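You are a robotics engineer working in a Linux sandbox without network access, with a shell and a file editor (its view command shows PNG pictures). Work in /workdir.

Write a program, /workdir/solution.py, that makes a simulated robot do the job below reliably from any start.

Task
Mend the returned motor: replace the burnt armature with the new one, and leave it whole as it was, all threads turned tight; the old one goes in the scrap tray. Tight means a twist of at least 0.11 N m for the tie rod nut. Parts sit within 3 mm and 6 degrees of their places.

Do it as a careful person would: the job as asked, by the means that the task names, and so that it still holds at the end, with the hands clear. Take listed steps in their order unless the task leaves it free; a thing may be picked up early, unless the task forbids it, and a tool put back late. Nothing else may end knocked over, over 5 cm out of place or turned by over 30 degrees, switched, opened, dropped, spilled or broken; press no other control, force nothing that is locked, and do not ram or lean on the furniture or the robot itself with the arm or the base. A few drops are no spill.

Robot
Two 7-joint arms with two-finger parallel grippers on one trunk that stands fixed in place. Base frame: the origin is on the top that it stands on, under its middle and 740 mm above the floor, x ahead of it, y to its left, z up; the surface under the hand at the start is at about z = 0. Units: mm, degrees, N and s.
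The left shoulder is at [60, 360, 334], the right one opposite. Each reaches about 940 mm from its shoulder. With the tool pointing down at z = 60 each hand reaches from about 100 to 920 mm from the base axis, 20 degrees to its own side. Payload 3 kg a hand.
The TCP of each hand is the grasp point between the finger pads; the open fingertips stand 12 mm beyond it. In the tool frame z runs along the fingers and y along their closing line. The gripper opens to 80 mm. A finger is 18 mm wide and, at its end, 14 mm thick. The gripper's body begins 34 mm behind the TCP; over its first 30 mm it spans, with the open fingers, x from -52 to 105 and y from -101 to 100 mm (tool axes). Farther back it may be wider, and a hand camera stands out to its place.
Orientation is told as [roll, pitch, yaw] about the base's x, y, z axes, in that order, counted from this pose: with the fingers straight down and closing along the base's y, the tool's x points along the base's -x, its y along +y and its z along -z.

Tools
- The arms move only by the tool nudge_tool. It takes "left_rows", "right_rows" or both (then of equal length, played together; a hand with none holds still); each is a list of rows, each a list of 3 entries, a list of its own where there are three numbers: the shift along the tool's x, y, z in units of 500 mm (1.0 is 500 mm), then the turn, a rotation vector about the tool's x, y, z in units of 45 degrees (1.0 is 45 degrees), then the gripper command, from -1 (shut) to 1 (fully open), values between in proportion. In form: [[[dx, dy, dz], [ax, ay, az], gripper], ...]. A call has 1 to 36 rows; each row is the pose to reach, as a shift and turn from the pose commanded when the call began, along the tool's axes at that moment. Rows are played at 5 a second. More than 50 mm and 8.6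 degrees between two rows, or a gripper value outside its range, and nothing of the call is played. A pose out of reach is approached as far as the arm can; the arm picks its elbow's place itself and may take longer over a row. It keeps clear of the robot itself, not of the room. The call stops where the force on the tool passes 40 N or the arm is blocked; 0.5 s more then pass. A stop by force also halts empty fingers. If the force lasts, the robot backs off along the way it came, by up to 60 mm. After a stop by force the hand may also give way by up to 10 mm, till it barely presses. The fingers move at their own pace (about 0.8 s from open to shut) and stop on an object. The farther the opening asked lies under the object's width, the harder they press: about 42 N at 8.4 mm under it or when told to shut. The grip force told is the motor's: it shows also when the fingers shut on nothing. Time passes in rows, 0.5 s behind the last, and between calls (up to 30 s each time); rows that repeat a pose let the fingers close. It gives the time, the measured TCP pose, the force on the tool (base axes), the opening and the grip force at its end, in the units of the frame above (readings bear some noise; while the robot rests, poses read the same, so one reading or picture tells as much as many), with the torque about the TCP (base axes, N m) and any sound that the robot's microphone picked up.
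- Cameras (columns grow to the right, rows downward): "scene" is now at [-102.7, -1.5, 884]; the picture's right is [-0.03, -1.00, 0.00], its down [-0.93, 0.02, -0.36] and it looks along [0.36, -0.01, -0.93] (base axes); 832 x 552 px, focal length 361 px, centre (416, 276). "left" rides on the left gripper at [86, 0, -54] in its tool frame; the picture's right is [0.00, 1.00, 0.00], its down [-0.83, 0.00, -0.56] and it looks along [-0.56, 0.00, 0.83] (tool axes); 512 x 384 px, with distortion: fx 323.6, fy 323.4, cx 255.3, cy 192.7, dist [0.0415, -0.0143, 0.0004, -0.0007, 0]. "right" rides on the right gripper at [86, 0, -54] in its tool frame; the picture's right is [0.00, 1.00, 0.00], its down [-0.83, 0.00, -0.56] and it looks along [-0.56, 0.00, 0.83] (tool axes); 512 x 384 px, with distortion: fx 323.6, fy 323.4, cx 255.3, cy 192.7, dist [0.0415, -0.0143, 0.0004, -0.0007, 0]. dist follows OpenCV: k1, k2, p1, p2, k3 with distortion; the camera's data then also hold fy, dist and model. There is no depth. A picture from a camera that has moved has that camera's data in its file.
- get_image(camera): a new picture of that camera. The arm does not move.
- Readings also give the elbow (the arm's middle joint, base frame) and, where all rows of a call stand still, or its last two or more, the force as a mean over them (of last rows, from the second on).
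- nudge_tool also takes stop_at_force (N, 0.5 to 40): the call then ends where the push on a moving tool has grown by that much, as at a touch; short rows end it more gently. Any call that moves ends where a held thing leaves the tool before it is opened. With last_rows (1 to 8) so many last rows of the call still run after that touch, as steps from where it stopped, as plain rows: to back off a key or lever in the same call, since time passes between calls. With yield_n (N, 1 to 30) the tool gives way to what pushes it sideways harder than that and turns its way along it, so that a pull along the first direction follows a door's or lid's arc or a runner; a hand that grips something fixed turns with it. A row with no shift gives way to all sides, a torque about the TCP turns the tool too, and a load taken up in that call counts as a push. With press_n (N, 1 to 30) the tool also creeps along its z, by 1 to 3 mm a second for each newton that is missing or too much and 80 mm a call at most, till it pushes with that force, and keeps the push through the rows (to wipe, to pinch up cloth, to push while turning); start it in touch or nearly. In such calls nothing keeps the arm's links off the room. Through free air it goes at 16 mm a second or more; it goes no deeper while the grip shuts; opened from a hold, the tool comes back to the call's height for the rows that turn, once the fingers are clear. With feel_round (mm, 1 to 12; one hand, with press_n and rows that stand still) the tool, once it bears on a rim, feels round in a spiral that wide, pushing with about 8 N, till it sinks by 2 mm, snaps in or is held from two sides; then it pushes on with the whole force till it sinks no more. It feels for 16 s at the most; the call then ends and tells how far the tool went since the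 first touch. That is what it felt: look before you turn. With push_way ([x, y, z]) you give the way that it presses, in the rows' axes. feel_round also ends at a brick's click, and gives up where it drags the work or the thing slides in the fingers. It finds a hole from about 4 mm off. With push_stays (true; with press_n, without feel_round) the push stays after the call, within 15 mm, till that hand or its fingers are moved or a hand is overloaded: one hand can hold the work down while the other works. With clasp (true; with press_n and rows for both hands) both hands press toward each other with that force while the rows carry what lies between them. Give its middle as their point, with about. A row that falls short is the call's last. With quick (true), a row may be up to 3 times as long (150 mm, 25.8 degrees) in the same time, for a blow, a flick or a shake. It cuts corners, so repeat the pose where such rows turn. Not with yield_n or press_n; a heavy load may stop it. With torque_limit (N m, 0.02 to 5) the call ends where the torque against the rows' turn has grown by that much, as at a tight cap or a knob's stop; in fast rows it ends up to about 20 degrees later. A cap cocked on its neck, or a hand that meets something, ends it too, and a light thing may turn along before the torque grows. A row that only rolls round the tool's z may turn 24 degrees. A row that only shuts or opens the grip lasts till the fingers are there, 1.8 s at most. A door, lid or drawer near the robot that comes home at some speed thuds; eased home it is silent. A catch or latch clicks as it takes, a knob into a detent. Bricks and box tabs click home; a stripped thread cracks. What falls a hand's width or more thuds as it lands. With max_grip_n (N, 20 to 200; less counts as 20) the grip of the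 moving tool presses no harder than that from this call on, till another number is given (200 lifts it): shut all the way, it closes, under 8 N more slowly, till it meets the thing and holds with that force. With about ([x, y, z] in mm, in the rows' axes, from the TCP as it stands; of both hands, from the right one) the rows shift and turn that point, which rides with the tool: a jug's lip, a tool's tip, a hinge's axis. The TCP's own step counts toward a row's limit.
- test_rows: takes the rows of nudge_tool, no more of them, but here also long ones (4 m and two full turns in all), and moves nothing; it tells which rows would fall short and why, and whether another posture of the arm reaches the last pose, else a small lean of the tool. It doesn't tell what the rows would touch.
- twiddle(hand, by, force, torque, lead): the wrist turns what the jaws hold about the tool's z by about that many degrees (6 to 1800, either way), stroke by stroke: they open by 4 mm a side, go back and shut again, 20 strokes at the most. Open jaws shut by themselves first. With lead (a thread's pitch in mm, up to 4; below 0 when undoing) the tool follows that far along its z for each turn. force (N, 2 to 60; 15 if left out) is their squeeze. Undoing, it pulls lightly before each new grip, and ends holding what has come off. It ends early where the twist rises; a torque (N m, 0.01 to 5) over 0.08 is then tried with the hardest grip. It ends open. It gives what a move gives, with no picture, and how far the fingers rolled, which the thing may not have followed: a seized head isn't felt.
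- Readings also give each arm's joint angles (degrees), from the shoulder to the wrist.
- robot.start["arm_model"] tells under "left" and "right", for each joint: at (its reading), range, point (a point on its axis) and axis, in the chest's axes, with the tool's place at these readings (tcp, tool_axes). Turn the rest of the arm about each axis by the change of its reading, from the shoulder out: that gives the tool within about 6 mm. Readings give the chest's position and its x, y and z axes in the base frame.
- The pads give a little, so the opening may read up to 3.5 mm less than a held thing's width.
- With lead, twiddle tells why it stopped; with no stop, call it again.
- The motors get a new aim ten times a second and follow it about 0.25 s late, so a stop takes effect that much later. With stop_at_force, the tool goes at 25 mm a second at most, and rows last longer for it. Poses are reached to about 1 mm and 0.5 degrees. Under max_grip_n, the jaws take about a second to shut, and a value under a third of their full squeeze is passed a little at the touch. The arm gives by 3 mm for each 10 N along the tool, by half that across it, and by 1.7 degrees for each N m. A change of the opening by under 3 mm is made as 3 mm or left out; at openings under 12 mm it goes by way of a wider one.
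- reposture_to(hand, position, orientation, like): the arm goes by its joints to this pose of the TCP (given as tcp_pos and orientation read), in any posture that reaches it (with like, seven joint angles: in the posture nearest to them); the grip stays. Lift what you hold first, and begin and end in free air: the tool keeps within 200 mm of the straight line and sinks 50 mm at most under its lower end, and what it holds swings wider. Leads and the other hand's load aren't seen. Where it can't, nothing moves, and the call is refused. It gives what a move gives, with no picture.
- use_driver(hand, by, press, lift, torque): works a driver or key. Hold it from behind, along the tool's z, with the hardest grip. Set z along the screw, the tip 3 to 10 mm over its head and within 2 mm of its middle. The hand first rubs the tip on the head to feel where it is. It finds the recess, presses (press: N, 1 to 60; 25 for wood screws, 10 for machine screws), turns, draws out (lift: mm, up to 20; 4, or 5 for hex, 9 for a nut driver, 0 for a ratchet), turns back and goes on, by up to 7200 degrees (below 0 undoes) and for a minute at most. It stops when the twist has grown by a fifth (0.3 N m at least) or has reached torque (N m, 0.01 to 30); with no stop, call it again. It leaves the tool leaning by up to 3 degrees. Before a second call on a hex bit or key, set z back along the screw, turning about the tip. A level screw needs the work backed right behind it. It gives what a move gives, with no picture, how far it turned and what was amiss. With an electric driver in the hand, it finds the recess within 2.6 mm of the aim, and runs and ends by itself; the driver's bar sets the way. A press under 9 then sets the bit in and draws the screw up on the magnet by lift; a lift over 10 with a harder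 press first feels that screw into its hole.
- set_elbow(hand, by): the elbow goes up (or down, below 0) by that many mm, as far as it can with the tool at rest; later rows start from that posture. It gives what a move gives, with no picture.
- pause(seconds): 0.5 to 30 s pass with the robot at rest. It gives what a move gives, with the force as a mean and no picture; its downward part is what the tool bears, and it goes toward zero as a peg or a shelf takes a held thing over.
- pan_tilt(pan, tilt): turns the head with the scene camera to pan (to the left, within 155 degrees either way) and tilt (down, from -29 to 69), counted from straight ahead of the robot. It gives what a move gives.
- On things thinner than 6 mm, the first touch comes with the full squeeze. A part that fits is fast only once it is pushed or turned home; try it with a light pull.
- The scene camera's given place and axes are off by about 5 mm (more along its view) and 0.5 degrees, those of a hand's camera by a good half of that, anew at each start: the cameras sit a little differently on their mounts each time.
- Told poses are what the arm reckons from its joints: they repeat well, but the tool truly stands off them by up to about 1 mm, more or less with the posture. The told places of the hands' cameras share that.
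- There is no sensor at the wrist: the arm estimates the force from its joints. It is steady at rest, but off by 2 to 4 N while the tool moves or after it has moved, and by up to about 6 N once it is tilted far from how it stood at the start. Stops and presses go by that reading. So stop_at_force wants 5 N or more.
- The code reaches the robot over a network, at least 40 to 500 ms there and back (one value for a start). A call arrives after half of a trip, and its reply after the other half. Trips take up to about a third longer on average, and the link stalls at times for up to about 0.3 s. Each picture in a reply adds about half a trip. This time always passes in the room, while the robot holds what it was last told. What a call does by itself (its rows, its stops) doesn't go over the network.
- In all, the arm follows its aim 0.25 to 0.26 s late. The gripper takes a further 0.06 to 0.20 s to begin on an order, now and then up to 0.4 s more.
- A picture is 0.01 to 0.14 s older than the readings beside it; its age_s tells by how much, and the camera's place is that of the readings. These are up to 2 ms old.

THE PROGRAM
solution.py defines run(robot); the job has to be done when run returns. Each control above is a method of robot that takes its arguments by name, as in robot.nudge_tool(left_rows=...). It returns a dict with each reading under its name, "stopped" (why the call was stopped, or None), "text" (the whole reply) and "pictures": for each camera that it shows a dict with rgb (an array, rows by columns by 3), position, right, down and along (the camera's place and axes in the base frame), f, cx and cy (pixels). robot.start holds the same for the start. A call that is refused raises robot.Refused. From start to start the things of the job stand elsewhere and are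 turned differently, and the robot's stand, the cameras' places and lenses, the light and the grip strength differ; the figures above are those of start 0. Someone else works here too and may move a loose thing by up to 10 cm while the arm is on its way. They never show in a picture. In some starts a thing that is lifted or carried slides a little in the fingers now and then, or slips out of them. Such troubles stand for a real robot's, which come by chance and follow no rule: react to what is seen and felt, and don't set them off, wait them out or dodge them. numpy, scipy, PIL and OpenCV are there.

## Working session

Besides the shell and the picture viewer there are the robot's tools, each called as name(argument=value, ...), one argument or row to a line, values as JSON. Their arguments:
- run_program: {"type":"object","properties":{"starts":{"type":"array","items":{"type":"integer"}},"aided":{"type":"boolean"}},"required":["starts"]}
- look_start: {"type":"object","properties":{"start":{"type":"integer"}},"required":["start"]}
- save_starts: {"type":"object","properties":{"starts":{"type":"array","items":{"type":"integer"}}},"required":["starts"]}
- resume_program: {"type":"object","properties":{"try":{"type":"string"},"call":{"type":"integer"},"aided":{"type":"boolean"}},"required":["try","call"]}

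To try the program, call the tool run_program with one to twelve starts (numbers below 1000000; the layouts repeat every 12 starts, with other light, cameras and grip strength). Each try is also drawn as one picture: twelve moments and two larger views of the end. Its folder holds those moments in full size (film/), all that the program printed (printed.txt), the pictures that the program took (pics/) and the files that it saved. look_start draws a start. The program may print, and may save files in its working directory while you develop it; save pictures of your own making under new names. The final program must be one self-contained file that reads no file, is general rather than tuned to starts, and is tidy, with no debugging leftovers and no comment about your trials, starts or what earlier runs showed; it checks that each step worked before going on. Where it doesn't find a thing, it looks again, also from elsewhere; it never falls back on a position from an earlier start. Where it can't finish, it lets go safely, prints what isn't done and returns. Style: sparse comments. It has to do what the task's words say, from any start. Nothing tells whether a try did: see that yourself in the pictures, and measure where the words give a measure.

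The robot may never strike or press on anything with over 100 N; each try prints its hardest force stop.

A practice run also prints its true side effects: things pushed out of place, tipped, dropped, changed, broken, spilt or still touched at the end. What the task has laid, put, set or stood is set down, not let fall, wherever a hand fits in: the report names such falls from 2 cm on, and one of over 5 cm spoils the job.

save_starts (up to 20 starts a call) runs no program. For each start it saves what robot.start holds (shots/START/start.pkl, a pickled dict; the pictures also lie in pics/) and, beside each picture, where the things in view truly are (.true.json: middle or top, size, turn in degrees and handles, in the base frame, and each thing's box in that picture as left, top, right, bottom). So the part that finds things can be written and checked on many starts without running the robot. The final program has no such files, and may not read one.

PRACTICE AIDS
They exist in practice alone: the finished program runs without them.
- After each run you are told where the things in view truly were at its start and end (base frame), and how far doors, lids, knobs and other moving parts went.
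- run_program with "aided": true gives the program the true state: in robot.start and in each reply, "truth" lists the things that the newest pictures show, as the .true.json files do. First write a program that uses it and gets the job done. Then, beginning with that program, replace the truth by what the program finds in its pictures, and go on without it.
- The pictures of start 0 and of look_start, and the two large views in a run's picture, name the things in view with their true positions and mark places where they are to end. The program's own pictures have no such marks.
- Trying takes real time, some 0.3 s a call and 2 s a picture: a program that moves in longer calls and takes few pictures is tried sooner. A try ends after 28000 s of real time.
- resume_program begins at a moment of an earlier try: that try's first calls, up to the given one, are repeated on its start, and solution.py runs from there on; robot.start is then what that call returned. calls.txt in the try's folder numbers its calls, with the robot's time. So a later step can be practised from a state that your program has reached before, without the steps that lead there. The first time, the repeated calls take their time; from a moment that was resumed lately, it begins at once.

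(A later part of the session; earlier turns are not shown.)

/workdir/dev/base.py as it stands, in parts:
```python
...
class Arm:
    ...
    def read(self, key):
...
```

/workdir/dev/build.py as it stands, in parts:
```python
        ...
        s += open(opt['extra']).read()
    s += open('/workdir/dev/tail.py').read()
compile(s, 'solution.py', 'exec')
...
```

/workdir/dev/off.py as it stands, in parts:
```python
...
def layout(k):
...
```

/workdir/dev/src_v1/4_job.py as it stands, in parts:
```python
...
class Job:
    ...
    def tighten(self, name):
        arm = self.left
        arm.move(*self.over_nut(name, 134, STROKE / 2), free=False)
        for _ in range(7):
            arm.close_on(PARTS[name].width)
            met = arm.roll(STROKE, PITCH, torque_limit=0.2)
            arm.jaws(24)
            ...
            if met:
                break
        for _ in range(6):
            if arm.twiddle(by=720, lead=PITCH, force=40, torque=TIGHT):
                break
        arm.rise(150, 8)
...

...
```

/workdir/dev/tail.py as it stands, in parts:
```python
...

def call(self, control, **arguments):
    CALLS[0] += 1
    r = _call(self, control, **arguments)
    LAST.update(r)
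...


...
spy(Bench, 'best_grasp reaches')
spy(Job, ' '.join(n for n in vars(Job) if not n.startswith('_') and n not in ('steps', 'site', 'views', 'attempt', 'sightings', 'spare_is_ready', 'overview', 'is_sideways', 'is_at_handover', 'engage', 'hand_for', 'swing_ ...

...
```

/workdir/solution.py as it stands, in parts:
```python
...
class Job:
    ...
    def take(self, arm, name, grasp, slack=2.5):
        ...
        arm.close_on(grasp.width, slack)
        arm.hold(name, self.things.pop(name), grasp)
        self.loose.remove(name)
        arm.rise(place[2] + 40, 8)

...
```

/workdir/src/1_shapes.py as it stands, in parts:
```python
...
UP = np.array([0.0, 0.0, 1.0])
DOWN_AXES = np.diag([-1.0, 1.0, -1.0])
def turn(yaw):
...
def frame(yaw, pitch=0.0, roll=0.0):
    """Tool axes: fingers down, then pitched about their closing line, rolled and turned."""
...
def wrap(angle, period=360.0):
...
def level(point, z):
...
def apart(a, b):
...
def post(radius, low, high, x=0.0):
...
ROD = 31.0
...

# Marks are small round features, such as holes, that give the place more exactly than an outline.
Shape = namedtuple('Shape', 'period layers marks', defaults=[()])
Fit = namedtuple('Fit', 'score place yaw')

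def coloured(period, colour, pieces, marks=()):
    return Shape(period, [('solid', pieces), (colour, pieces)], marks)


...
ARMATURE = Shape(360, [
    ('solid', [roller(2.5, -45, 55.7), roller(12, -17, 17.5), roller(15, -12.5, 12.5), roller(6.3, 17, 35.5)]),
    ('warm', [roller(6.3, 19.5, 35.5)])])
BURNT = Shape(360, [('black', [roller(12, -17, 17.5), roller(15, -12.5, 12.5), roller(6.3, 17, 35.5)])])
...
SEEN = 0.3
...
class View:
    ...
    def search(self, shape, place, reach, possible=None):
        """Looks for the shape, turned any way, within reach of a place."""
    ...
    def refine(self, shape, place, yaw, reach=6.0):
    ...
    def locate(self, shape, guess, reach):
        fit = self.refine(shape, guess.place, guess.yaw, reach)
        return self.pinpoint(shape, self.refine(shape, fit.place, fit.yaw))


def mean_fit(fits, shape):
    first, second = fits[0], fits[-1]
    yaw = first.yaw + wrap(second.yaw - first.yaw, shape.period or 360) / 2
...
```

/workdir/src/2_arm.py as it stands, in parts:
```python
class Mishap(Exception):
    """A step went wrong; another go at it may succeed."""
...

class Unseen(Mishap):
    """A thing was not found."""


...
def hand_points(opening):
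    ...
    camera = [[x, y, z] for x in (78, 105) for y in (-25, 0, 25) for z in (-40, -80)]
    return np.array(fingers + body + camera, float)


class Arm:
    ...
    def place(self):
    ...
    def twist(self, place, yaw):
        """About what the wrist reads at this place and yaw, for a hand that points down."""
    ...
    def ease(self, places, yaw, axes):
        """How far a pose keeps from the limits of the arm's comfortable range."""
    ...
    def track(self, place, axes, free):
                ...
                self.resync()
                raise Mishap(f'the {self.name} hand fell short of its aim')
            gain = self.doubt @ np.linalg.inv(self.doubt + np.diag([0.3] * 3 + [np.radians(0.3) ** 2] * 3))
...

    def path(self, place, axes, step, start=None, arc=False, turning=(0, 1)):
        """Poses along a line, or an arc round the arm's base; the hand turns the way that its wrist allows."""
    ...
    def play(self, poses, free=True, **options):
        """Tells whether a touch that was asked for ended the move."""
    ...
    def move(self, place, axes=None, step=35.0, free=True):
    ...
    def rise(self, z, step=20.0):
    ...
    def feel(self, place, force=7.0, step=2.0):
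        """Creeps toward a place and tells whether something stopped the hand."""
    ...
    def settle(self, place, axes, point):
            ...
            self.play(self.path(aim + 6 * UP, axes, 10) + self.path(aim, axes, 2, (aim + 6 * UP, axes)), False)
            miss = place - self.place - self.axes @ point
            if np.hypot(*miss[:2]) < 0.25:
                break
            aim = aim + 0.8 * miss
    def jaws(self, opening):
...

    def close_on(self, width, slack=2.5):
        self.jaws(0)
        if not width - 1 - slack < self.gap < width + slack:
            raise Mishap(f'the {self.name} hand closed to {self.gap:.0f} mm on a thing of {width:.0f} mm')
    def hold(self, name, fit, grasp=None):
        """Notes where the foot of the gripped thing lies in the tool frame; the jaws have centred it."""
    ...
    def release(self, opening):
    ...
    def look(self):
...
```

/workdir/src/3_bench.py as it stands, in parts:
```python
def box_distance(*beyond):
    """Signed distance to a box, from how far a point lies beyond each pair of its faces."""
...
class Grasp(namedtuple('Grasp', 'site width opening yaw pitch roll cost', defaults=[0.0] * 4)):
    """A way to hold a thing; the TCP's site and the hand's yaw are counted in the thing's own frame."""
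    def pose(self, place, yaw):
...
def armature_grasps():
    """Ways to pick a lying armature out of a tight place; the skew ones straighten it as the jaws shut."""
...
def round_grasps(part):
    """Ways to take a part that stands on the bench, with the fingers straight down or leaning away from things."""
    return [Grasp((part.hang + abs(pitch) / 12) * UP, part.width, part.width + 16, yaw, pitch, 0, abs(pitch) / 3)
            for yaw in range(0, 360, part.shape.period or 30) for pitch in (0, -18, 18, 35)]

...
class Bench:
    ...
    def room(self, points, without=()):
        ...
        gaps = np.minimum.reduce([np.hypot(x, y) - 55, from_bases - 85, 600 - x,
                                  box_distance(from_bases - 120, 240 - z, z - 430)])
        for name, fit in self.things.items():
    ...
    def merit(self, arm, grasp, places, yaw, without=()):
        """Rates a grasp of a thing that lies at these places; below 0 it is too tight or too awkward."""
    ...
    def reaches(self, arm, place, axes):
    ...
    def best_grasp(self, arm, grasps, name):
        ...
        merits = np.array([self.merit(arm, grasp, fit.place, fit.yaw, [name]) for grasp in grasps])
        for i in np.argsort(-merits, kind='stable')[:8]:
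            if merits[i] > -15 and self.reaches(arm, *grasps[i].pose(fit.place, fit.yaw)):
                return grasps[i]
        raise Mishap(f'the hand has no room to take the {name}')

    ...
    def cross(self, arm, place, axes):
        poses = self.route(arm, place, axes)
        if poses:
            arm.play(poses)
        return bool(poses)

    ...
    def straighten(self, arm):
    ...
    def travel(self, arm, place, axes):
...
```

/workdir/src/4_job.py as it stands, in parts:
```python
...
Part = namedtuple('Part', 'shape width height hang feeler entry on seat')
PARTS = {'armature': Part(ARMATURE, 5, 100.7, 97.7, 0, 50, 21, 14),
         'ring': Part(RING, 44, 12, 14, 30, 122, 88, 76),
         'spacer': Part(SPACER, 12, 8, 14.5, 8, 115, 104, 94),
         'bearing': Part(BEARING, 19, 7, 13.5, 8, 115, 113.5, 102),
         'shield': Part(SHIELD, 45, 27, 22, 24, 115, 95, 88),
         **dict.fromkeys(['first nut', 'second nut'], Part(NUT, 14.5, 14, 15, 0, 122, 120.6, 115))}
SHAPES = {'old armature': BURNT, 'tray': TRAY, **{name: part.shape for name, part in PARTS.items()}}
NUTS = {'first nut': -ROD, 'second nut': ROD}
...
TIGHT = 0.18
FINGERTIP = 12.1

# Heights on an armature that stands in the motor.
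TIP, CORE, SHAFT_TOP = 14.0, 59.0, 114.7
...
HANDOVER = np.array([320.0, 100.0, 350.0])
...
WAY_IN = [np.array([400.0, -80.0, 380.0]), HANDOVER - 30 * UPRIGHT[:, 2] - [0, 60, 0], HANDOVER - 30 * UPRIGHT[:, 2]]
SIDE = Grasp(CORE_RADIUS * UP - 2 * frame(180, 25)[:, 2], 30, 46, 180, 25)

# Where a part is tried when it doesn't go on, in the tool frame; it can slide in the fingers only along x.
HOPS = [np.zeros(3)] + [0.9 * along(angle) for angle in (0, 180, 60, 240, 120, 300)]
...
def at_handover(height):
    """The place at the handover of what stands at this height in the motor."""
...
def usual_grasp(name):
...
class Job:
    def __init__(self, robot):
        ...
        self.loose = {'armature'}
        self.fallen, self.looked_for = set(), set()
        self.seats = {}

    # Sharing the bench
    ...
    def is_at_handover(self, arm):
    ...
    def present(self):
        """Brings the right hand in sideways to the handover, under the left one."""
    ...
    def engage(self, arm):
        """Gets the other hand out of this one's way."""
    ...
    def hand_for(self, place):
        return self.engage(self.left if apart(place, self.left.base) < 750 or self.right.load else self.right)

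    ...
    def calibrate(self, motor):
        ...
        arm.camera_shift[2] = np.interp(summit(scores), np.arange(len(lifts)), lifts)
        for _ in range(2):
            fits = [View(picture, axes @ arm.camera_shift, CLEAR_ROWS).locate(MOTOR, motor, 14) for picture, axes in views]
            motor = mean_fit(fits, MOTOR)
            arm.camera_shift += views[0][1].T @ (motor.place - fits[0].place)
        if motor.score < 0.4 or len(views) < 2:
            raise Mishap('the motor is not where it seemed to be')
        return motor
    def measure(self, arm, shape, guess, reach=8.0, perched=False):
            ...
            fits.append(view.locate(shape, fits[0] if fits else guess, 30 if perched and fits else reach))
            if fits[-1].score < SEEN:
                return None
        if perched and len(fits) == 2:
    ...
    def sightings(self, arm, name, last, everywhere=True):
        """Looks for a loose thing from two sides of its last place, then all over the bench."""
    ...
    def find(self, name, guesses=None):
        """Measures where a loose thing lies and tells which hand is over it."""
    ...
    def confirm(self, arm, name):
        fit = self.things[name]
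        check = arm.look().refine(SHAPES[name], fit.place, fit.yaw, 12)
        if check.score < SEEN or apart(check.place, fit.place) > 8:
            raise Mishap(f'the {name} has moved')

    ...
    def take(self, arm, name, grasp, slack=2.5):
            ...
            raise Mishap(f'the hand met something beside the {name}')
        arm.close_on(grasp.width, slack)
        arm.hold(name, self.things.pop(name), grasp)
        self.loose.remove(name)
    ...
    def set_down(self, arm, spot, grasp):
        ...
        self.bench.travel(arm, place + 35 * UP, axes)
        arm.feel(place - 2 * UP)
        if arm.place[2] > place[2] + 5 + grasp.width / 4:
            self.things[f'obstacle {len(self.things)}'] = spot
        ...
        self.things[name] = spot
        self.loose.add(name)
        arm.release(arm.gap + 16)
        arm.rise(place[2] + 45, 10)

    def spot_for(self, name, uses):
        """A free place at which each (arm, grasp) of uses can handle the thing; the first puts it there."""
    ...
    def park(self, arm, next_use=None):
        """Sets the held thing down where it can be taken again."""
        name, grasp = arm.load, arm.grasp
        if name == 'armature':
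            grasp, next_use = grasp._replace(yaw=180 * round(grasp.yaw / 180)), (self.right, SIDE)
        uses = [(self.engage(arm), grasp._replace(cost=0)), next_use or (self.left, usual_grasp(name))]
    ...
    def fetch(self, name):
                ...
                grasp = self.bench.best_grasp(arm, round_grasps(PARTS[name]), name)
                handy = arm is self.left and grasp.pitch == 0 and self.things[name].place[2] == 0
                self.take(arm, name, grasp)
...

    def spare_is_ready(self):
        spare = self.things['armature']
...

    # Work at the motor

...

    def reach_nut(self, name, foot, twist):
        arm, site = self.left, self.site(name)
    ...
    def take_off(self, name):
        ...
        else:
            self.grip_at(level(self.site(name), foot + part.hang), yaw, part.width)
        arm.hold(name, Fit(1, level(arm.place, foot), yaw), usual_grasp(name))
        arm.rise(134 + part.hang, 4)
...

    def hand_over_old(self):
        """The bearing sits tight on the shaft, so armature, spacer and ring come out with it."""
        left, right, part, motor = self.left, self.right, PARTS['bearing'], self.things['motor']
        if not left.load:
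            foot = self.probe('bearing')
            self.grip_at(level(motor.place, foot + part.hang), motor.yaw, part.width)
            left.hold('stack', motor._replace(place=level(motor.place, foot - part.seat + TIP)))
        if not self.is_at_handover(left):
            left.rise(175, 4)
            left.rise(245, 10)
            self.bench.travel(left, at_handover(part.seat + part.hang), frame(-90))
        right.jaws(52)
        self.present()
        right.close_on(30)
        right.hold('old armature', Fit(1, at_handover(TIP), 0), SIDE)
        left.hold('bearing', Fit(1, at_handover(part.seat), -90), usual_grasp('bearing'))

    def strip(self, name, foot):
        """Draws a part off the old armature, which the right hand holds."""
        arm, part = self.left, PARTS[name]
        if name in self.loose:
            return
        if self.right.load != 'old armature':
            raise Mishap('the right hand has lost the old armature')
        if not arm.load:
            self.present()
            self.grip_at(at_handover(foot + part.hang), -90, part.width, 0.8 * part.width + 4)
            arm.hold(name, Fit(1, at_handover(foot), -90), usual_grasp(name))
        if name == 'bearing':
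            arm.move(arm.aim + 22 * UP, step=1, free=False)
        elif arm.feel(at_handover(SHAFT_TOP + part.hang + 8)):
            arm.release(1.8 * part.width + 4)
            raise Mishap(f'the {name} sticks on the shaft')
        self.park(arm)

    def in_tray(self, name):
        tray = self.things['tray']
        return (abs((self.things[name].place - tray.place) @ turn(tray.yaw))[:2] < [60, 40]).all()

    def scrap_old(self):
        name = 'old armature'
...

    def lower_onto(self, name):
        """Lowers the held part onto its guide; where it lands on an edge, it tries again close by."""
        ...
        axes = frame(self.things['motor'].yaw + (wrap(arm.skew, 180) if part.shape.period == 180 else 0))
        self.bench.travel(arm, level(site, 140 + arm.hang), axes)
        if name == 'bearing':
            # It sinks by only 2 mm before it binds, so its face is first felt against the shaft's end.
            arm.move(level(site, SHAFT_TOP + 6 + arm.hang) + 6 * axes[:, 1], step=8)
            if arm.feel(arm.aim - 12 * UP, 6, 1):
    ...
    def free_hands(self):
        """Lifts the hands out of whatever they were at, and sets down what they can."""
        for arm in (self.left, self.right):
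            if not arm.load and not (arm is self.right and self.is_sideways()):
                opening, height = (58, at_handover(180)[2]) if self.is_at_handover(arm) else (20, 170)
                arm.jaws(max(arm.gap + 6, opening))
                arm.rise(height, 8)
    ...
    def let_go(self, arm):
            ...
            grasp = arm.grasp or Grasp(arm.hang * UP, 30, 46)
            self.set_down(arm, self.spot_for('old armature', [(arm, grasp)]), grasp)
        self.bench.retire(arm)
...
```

```bash
cd /workdir && cp -r src dev/src_v2 && python - <<'EOF'
import re
def sub(f, a, b, n=1):
    s = open(f).read()
    assert s.count(a) >= 1, (f, a)
    open(f, 'w').write(s.replace(a, b) if n == 0 else s.replace(a, b, n))
S, A, B, J = ['src/%s.py' % n for n in ('1_shapes', '2_arm', '3_bench', '4_job')]

# shapes
sub(S, """# Marks are small round features, such as holes, that give the place more exactly than an outline.
Shape = namedtuple('Shape', 'period layers marks', defaults=[()])""",
"""# Marks are small round features, such as holes, that give the place more exactly than an outline.
# least is the score that the thing must reach in a close view.
Shape = namedtuple('Shape', 'period layers marks least', defaults=[(), 0.3])""")
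sub(S, """    return Shape(period, [('solid', pieces), (colour, pieces)], marks)""",
"""    return Shape(period, [('solid', pieces), (colour, pieces)], marks, 0.48)""")
sub(S, """        fit = self.refine(shape, guess.place, guess.yaw, reach)
        return""", """        fit = self.refine(shape, guess.place, guess.yaw, reach)
        if shape.period and fit.score < 0.6:
            turned = self.search(shape, guess.place, reach)
            if turned.score > fit.score:
                fit = turned._replace(yaw=guess.yaw + wrap(turned.yaw - guess.yaw, shape.period))
        return""")

# arm
sub(A, '''class Unseen(Mishap):''', '''class Shortfall(Mishap):
    """A hand did not get to its aim."""


class Unseen(Mishap):''')
sub(A, """raise Mishap(f'the {self.name} hand fell short of its aim')""", """raise Shortfall(f'the {self.name} hand fell short of its aim')""")
sub(A, """    return np.array(fingers + body + camera, float)""", """    return np.vstack([fingers, body, camera, post(60, -240, -160)[::6]])""")
sub(A, """            miss = place - self.place - self.axes @ point
            if np.hypot(*miss[:2]) < 0.25:
                break""", """            miss = level(place - self.place - self.axes @ point, 0)
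            if np.linalg.norm(miss) < 0.25:
                break""")
sub(A, "        for _ in range(6):\n            self.play(self.path(aim + 6", "        for _ in range(5):\n            self.play(self.path(aim + 6")
sub(A, """    def close_on(self, width, slack=2.5):
        self.jaws(0)
        if not width - 1 - slack < self.gap < width + slack:""", """    def close_on(self, width, under=3.5, over=2.5):
        self.jaws(0)
        if not width - under < self.gap < width + over:""")
sub(A, """    def call(self, control, **arguments):
        try:""", """    def call(self, control, **arguments):
        before = [self.left.place, self.right.place]
        try:""")
sub(A, """        for arm in (self.left, self.right):
            if arm.load and arm.gap < 0.6 * arm.held_gap:
                name, arm.load, arm.hang = arm.load, None, 0.0
                self.missing[name] = level(arm.place, 0)""", """        for arm, place in zip((self.left, self.right), before):
            if arm.load and arm.gap < 0.6 * arm.held_gap:
                name, arm.load, arm.hang = arm.load, None, 0.0
                self.missing[name] = level(arm.place if reply.get('stopped') else place, 0)""")

# bench
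sub(B, '''    return [Grasp((part.hang + abs(pitch) / 12) * UP, part.width, part.width + 16, yaw, pitch, 0, abs(pitch) / 3)
            for yaw in range(0, 360, part.shape.period or 30) for pitch in (0, -18, 18, 35)]''',
'''    sides = [(yaw, part.width, 0) for yaw in range(0, 180, 30)]
    if part.shape.period:
        sides = [(skew, part.width, abs(skew) / 5) for skew in range(-28, 29, 14)] + [(90, 2 * ROD + 12, 9)]
    return [Grasp((part.hang + abs(pitch) / 12) * UP, width, min(width + 16, 80), yaw + half, pitch, 0, cost + abs(pitch) / 3)
            for yaw, width, cost in sides for half in (0, 180) for pitch in (0, -18, 18, 35)]''')
sub(B, "box_distance(from_bases - 120, 240 - z, z - 430)", "box_distance(from_bases - 130, 240 - z, z - 430)")
sub(B, """        for i in np.argsort(-merits, kind='stable')[:8]:
            if merits[i] > -15 and self.reaches(arm, *grasps[i].pose(fit.place, fit.yaw)):
                return grasps[i]
        raise Mishap(f'the hand has no room to take the {name}')""",
"""        for _ in range(2):
            for i in np.argsort(-merits, kind='stable')[:10]:
                if merits[i] > -15 and self.reaches(arm, *grasps[i].pose(fit.place, fit.yaw)):
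                    return grasps[i]
            self.straighten(arm)
        raise Cramped(f'the {arm.name} hand has no room at the {name}')""")
sub(A, '''class Unseen(Mishap):''', '''class Cramped(Mishap):
    """A hand has no room for a grasp."""


class Unseen(Mishap):''')
sub(B, """        if poses:
            arm.play(poses)
        return bool(poses)""", """        try:
            return bool(poses) and not arm.play(poses)
        except Shortfall:
            return False""")

# job
sub(J, "Part(ARMATURE, 5, 100.7, 97.7, 0, 50, 21, 14)", "Part(ARMATURE, 5, 100.7, 97.7, 0, 48, 27, 14)")
sub(J, "FINGERTIP = 12.1\n", "FINGERTIP = 12.1\nGROOVE = 5.5  # with this hang the bearing's edge catches in the pads' groove, which holds a hard pull\n")
sub(J, "        self.fallen, self.looked_for = set(), set()\n", "        self.fallen, self.looked_for, self.doubted = set(), set(), []\n")
sub(J, """        return self.engage(self.left if apart(place, self.left.base) < 750 or self.right.load else self.right)""",
"""        left, right = (arm.ease(level(place, 15), -arm.twist(place, 0), DOWN_AXES) for arm in (self.left, self.right))
        return self.engage(self.left if left > min(right, 20) or self.right.load else self.right)""")
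sub(J, "            if fits[-1].score < SEEN:\n", "            if fits[-1].score < shape.least:\n")
sub(J, """        fit = self.things[name]
        check = arm.look().refine(SHAPES[name], fit.place, fit.yaw, 12)
        if check.score < SEEN or apart(check.place, fit.place) > 8:
            raise Mishap(f'the {name} has moved')""", """        \"\"\"A last look before the hand goes down, unless a doubt of this place has already proved wrong.\"\"\"
        fit = self.things[name]
        check = arm.look().refine(SHAPES[name], fit.place, fit.yaw, 12)
        if check.score < SEEN or apart(check.place, fit.place) > 8:
            if all(apart(fit.place, place) > 5 for place in self.doubted):
                self.doubted.append(fit.place)
                raise Mishap(f'the {name} seems to have moved')""")
sub(J, "        arm.close_on(grasp.width, slack)\n", "        arm.close_on(grasp.width, slack + 1, slack)\n")
sub(J, """        arm.feel(place - 2 * UP)
        if arm.place[2] > place[2] + 5 + grasp.width / 4:""", """        arm.feel(level(place, max(place[2] - 2, FINGERTIP + 1)))
        if arm.place[2] > place[2] + 5 + 0.55 * grasp.width:""")
sub(J, "handy = arm is self.left and grasp.pitch == 0 and", "handy = arm is self.left and grasp.cost == 0 and")
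EOF
grep -n "def probe" -A14 src/4_job.py | head -3
```

```text
352:    def probe(self, name, force=7.0):
353-        """Presses the fingertips on a part in the motor and tells the height of its foot."""
354-        arm, part, site = self.engage(self.left), PARTS[name], self.site(name)
```

```bash
cd /workdir && python - <<'EOF'
def sub(f, a, b):
    s = open(f).read()
    assert s.count(a) == 1, (f, a, s.count(a))
    open(f, 'w').write(s.replace(a, b))
def between(f, a, b, new):
    s = open(f).read()
    i = s.index(a); j = s.index(b, i)
    open(f, 'w').write(s[:i] + new + s[j:])
S, A, B, J = ['src/%s.py' % n for n in ('1_shapes', '2_arm', '3_bench', '4_job')]

between(J, "    def probe(self", "    def reach_nut", '''    def touch(self, place, yaw, opening, lowest, force=7.0):
        """Lowers the left fingertips from a place, tells the height at which they stopped, and comes back."""
        arm = self.left
        self.bench.travel(arm, place, frame(yaw))
        arm.jaws(opening)
        arm.feel(level(place, lowest + FINGERTIP), force, 1.5)
        height = arm.place[2] - FINGERTIP
        arm.rise(max(place[2], arm.aim[2] + 10), 10)
        return height

    def probe(self, name, force=7.0):
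        """Presses on a part in the motor and tells the height of its foot."""
        part, site = PARTS[name], self.site(name)
        self.engage(self.left)
        foot = self.touch(level(site, 175 if name == 'shield' else 160), self.things['motor'].yaw, part.feeler,
                          part.seat + part.height - 3 - 0.4 * force, force) - part.height
        if foot < part.seat - 3:
            self.rig.missing = self.rig.missing or {name: site}
            raise Mishap(f'the {name} is not on the motor')
        return foot

    def probe_held(self, yaw):
        """How far the armature at the handover has slid up in the right hand."""
        top = at_handover(SHAFT_TOP)
        return self.touch(at_handover(160), yaw, 0, top[2] - 14, 6) - top[2]

    def grip_at(self, place, yaw, opening):
        arm = self.left
        arm.jaws(opening)
        self.bench.travel(arm, place + 35 * UP, frame(yaw))
        if arm.feel(place):
            raise Mishap('the fingers met something on their way down')
        return arm

''')
sub(J, "            self.grip_at(level(self.site(name), foot + part.hang), yaw, part.width)\n",
       "            self.grip_at(level(self.site(name), foot + part.hang), yaw, part.width + 14).close_on(part.width)\n")

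between(J, "    def hand_over_old(self", "    def lower_onto", '''    def hand_over_old(self):
        """The bearing sits tight on the shaft, so armature, spacer and ring come out with it."""
        left, right, part, motor = self.left, self.right, PARTS['bearing'], self.things['motor']
        if OLD in self.loose:
            return
        if not left.load:
            foot = self.probe('bearing')
            self.grip_at(level(motor.place, foot + GROOVE), motor.yaw, part.width + 14).close_on(part.width)
            left.hold(OLD, motor._replace(place=level(motor.place, foot - part.seat + TIP)))
        if not self.is_at_handover(left):
            left.rise(170, 4)
            left.rise(237, 10)
            self.bench.travel(left, at_handover(part.seat + GROOVE), frame(-90))
        right.jaws(52)
        self.present()
        right.close_on(30)
        right.hold(OLD, Fit(1, at_handover(TIP), 0), SIDE)
        left.hold('bearing', Fit(1, at_handover(part.seat), -90), usual_grasp('bearing'))

    def strip(self, name, foot):
        """Draws a part off the old armature, which the right hand holds."""
        arm, part = self.left, PARTS[name]
        if name in self.loose:
            return
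        if OLD in self.loose:
            self.take_by_core(OLD)
        if self.right.load != OLD:
            raise Mishap('the right hand has lost the old armature')
        if not arm.load:
            self.present()
            foot += self.probe_held(-90)
            self.grip_at(at_handover(foot + (GROOVE if name == 'bearing' else part.hang)), -90, 1.8 * part.width + 4)
            self.rig.missing[name] = self.rig.missing.get(name, self.fell_at)
            arm.close_on(part.width, over=32 if name == 'ring' else 2.5)
            del self.rig.missing[name]
            arm.hold(name, Fit(1, at_handover(foot), -90), usual_grasp(name))
        if name == 'bearing':
            arm.move(arm.aim + 35.5 * UP, step=1, free=False)
        elif arm.feel(at_handover(SHAFT_TOP + part.hang + 12)):
            arm.release(1.8 * part.width + 4)
            raise Mishap(f'the {name} sticks on the shaft')
        self.park(arm)

    def lay_in_tray(self, arm):
        tray = next(self.sightings(arm, 'tray', self.things['tray'].place), None)
        if not tray:
            raise Unseen('the tray is not in sight')
        self.things['tray'], arm.hang = tray, 40
        held = SIDE._replace(site=19 * UP, pitch=14) if arm.grasp.pitch >= SIDE.pitch else arm.grasp
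        lay = [held._replace(site=np.array([x, 0, held.site[2] + 4]), yaw=yaw + skew, cost=(abs(skew) + abs(x)) / 10)
               for yaw in (0, 180) for skew in range(-40, 41, 20) for x in (-18, 0, 18)]
        grasp = self.bench.best_grasp(arm, lay, 'tray')
        place, axes = grasp.pose(tray.place, tray.yaw)
        self.bench.travel(arm, place + 130 * UP, axes)
        self.confirm(arm, 'tray')
        self.set_down(arm, tray, grasp)

    def is_scrapped(self, arm):
        tray = self.things['tray']
        return any((abs((fit.place - tray.place) @ turn(tray.yaw))[:2] < [65, 42]).all()
                   for fit in self.sightings(arm, OLD, tray.place, False))

    def scrap_old(self):
        arm = self.right if self.right.load else self.left
        if OLD in self.loose:
            if self.is_scrapped(arm):
                return
            arm = self.find(OLD)
            self.take(arm, OLD, self.bench.best_grasp(arm, armature_grasps(), OLD))
        if arm.load != OLD:
            raise Mishap('the old armature is lost')
        try:
            self.lay_in_tray(arm)
        except Cramped:
            self.park(arm)
            raise
        if not self.is_scrapped(arm):
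            raise Mishap('the old armature is not in the tray')

    def hand_over_new(self):
        """The left hand takes the shaft crosswise to the right one's jaws, which leaves it straight both ways."""
        left, right, part = self.left, self.right, PARTS['armature']
        self.take_by_core('armature')
        self.present()
        foot = TIP + self.probe_held(180)
        self.grip_at(at_handover(foot + part.hang), 180, 29).close_on(part.width)
        left.hold('armature', Fit(1, level(left.place, at_handover(foot)[2]), 0))
        right.release(52)

''')
between(J, "    def spare_is_ready(self", "    # Work at the motor", '''    def core_grasp(self, name):
        """With the ring still on it, the old armature lies aslant."""
        return ASLANT if name == OLD and 'bearing' not in self.loose else SIDE

    def is_ready(self, name):
        fit = self.things[name]
        return fit.place[2] < 8 and self.bench.merit(self.right, self.core_grasp(name), fit.place, fit.yaw, [name]) >= 6

    def lay_ready(self, name):
        """Sees to it that the right hand can take an armature by its core."""
        arm = self.find(name)
        if not self.is_ready(name):
            self.take(arm, name, self.bench.best_grasp(arm, armature_grasps(), name))
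            self.park(arm)
            self.find(name)

    def take_by_core(self, name):
        self.lay_ready(name)
        self.take(self.engage(self.right), name, self.core_grasp(name))

    def plan_bench(self):
        if not self.is_ready('armature'):
            self.lay_ready('armature')
        for name in ('ring', 'shield'):
            self.things[name] = self.spot_for(name, [(self.engage(self.left), usual_grasp(name))])

''')
sub(J, """        if name == 'armature':
            grasp, next_use = grasp._replace(yaw=180 * round(grasp.yaw / 180)), (self.right, SIDE)""",
"""        if name in ('armature', OLD):
            grasp, next_use = grasp._replace(yaw=180 * round(grasp.yaw / 180)), (self.right, self.core_grasp(name))""")
sub(J, "SHAPES = {'old armature': BURNT,", "OLD = 'old armature'\nSHAPES = {OLD: BURNT,")
sub(J, "self.spot_for('old armature',", "self.spot_for(OLD,")
sub(J, "30, 46, 180, 25)\n", "30, 46, 180, 25)\nASLANT = SIDE._replace(site=SIDE.site + 3.5 * UP, pitch=37)\n")
sub(J, "        self.seats = {}\n", "        self.seats, self.fell_at = {}, HANDOVER\n")
sub(J, "                self.loose.add(name)\n", "                self.loose.add(name)\n                self.fell_at = self.things[name].place\n")
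sub(J, """        self.bench.travel(arm, level(site, 140 + arm.hang), axes)
        if name == 'bearing':""", """        self.bench.travel(arm, level(site, 140 + arm.hang), axes)
        if name != 'bearing' and arm.feel(level(site, part.entry + 3 + arm.hang)):
            arm.hang = arm.foot[2] = arm.place[2] - part.entry
        if name == 'bearing':""")
EOF
grep -n "def lower_onto" -A24 src/4_job.py
```

```text
526:    def lower_onto(self, name):
527-        """Lowers the held part onto its guide; where it lands on an edge, it tries again close by."""
528-        arm, part, site = self.engage(self.left), PARTS[name], self.site(name)
529-        axes = frame(self.things['motor'].yaw + (wrap(arm.skew, 180) if part.shape.period == 180 else 0))
530-        self.bench.travel(arm, level(site, 140 + arm.hang), axes)
531-        if name != 'bearing' and arm.feel(level(site, part.entry + 3 + arm.hang)):
532-            arm.hang = arm.foot[2] = arm.place[2] - part.entry
533-        if name == 'bearing':
534-            # It sinks by only 2 mm before it binds, so its face is first felt against the shaft's end.
535-            arm.move(level(site, SHAFT_TOP + 6 + arm.hang) + 6 * axes[:, 1], step=8)
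536-            if arm.feel(arm.aim - 12 * UP, 6, 1):
537-                arm.hang = arm.foot[2] = arm.place[2] - SHAFT_TOP
538-            arm.move(arm.aim + 8 * UP, step=4, free=False)
539-        for hop in HOPS[:None if name == 'armature' else 9]:
540-            arm.settle(level(site, part.entry + 2) + axes @ hop, axes, arm.foot)
541-            arm.feel(level(arm.aim, part.seat + arm.hang - 4), 6, 1.5)
542-            if arm.place[2] - arm.hang < part.on:
543-                return
544-            arm.move(level(arm.aim, part.entry + 4 + arm.hang), step=4, free=False)
545-        self.fallen.add(name)
546-        raise Mishap(f'the {name} does not go on')
547-
548-    def fit(self, name):
549-        arm, part = self.left, PARTS[name]
550-        if name in self.loose:
```

```bash
cd /workdir && python - <<'EOF'
def sub(f, a, b):
    s = open(f).read()
    assert s.count(a) == 1, (f, a, s.count(a))
    open(f, 'w').write(s.replace(a, b))
S, A, B, J = ['src/%s.py' % n for n in ('1_shapes', '2_arm', '3_bench', '4_job')]
sub(J, """        held = SIDE._replace(site=19 * UP, pitch=14) if arm.grasp.pitch >= SIDE.pitch else arm.grasp
        lay = [held._replace(site=np.array([x, 0, held.site[2] + 4]), yaw=yaw + skew, cost=(abs(skew) + abs(x)) / 10)
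               for yaw in (0, 180) for skew in range(-40, 41, 20) for x in (-18, 0, 18)]""",
"""        held = SIDE._replace(site=19 * UP, pitch=14) if arm.grasp.pitch >= SIDE.pitch else arm.grasp
        lay = [held._replace(site=turn(half + skew) @ held.site + [x, 0, 4], yaw=held.yaw + half + skew,
                             cost=(abs(skew) + abs(x)) / 10)
               for half in (0, 180) for skew in range(-40, 41, 20) for x in (-18, 0, 18)]""")
sub(J, """        if name in ('armature', OLD):
            grasp, next_use = grasp._replace(yaw=180 * round(grasp.yaw / 180)), (self.right, self.core_grasp(name))
""", """        if name in ARMATURES:
            next_use = self.right, self.core_grasp(name)
""")
sub(J, """        arm.hold(name, self.things.pop(name), grasp)
""", """        if name in ARMATURES:
            grasp = grasp._replace(yaw=180 * round(grasp.yaw / 180))
        arm.hold(name, self.things.pop(name), grasp)
""")
sub(J, "OLD = 'old armature'\n", "OLD = 'old armature'\nARMATURES = 'armature', OLD\n")
sub(J, """        if name != 'bearing' and arm.feel(level(site, part.entry + 3 + arm.hang)):
            arm.hang = arm.foot[2] = arm.place[2] - part.entry
        if name == 'bearing':""", """        if name == 'bearing':""")
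sub(J, """            arm.move(arm.aim + 8 * UP, step=4, free=False)
""", """            arm.move(arm.aim + 8 * UP, step=4, free=False)
        elif arm.feel(level(site, part.entry + 3 + arm.hang)):
            arm.hang = arm.foot[2] = arm.place[2] - part.entry
""")
sub(J, """            arm.move(level(site, SHAFT_TOP + 6 + arm.hang) + 6 * axes[:, 1], step=8)
            if arm.feel(arm.aim - 12 * UP, 6, 1):""", """            arm.move(level(site, SHAFT_TOP + 10 + arm.hang) + 6 * axes[:, 1], step=8)
            if arm.feel(arm.aim - 16 * UP, 6, 1):""")
sub('dev/tail.py', "'is_sideways',", "'is_sideways', 'is_ready', 'core_grasp',")
EOF
python dev/build.py && python -m pyflakes solution.py 2>/dev/null | head; python - <<'EOF'
import sys; sys.path.insert(0,'/workdir/dev')
from off import *
for k in range(12):
    b=layout(k); t=b.things['tray']; a=b.things['armature']
    held=SIDE._replace(site=19*UP,pitch=14)
    lay=[held._replace(site=turn(h+s)@held.site+[x,0,4],yaw=held.yaw+h+s,cost=(abs(s)+abs(x))/10) for h in (0,180) for s in range(-40,41,20) for x in (-18,0,18)]
    m=np.array([b.merit(R,g,t.place,t.yaw,['tray']) for g in lay]); i=m.argmax()
    print(k,t.place,round(t.yaw),'tray merit',m.max().round(1),lay[i].site,lay[i].yaw,'| arm',a.place,[round(float(x.ease(level(a.place,15),-x.twist(a.place,0),DOWN_AXES))) for x in (L,R)],'motor',b.things['motor'].place)
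EOF
```

```text
1571 lines
0 [304. 300.   0.] -63 tray merit 20.0 [ 0.  0. 23.] 180 | arm [ 129.3 -199.7    0. ] [135, -115] motor [210.   0.   0.]
1 [251. 192.   0.] -104 tray merit 20.0 [ 0.  0. 23.] 180 | arm [ 313.5 -252.4    0. ] [113, -15] motor [ 210. -150.    0.]
2 [204. 197.   0.] -124 tray merit 20.0 [ 0.  0. 23.] 180 | arm [ 328.8 -259.2    0. ] [101, -3] motor [ 210. -150.    0.]
3 [216. 120.   0.] -80 tray merit 20.0 [ 0.  0. 23.] 180 | arm [ 322.3 -345.7    0. ] [24, -27] motor [ 210. -150.    0.]
4 [246. 179.   0.] -76 tray merit 20.0 [ 0.  0. 23.] 180 | arm [  96.4 -146.8    0. ] [135, -74] motor [ 210. -150.    0.]
5 [158.  88.   0.] -89 tray merit 18.9 [ 0.  0. 23.] 180 | arm [ 343.3 -307.3    0. ] [52, -2] motor [ 210. -150.    0.]
6 [181. 173.   0.] -105 tray merit 18.0 [ 0.  0. 23.] 340 | arm [ 271.3 -267.6    0. ] [114, -59] motor [ 210. -150.    0.]
7 [321. 361.   0.] -87 tray merit 16.0 [ 0.  0. 23.] 320 | arm [231.2 -39.5   0. ] [135, 73] motor [210.  50.   0.]
8 [254. 181.   0.] -68 tray merit 20.0 [ 0.  0. 23.] 180 | arm [278.3 -45.4   0. ] [135, 93] motor [ 210. -150.    0.]
9 [177. 139.   0.] -106 tray merit 20.0 [ 0.  0. 23.] 180 | arm [ 243.5 -272.     0. ] [118, -86] motor [ 210. -150.    0.]
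10 [203. 109.   0.] -98 tray merit 20.0 [ 0.  0. 23.] 180 | arm [ 100.3 -166.2    0. ] [135, -92] motor [ 210. -150.    0.]
11 [135. 157.   0.] -77 tray merit 16.0 [ 0.  0. 23.] 320 | arm [ 303.9 -140.1    0. ] [135, 38] motor [210. -50.   0.]
```

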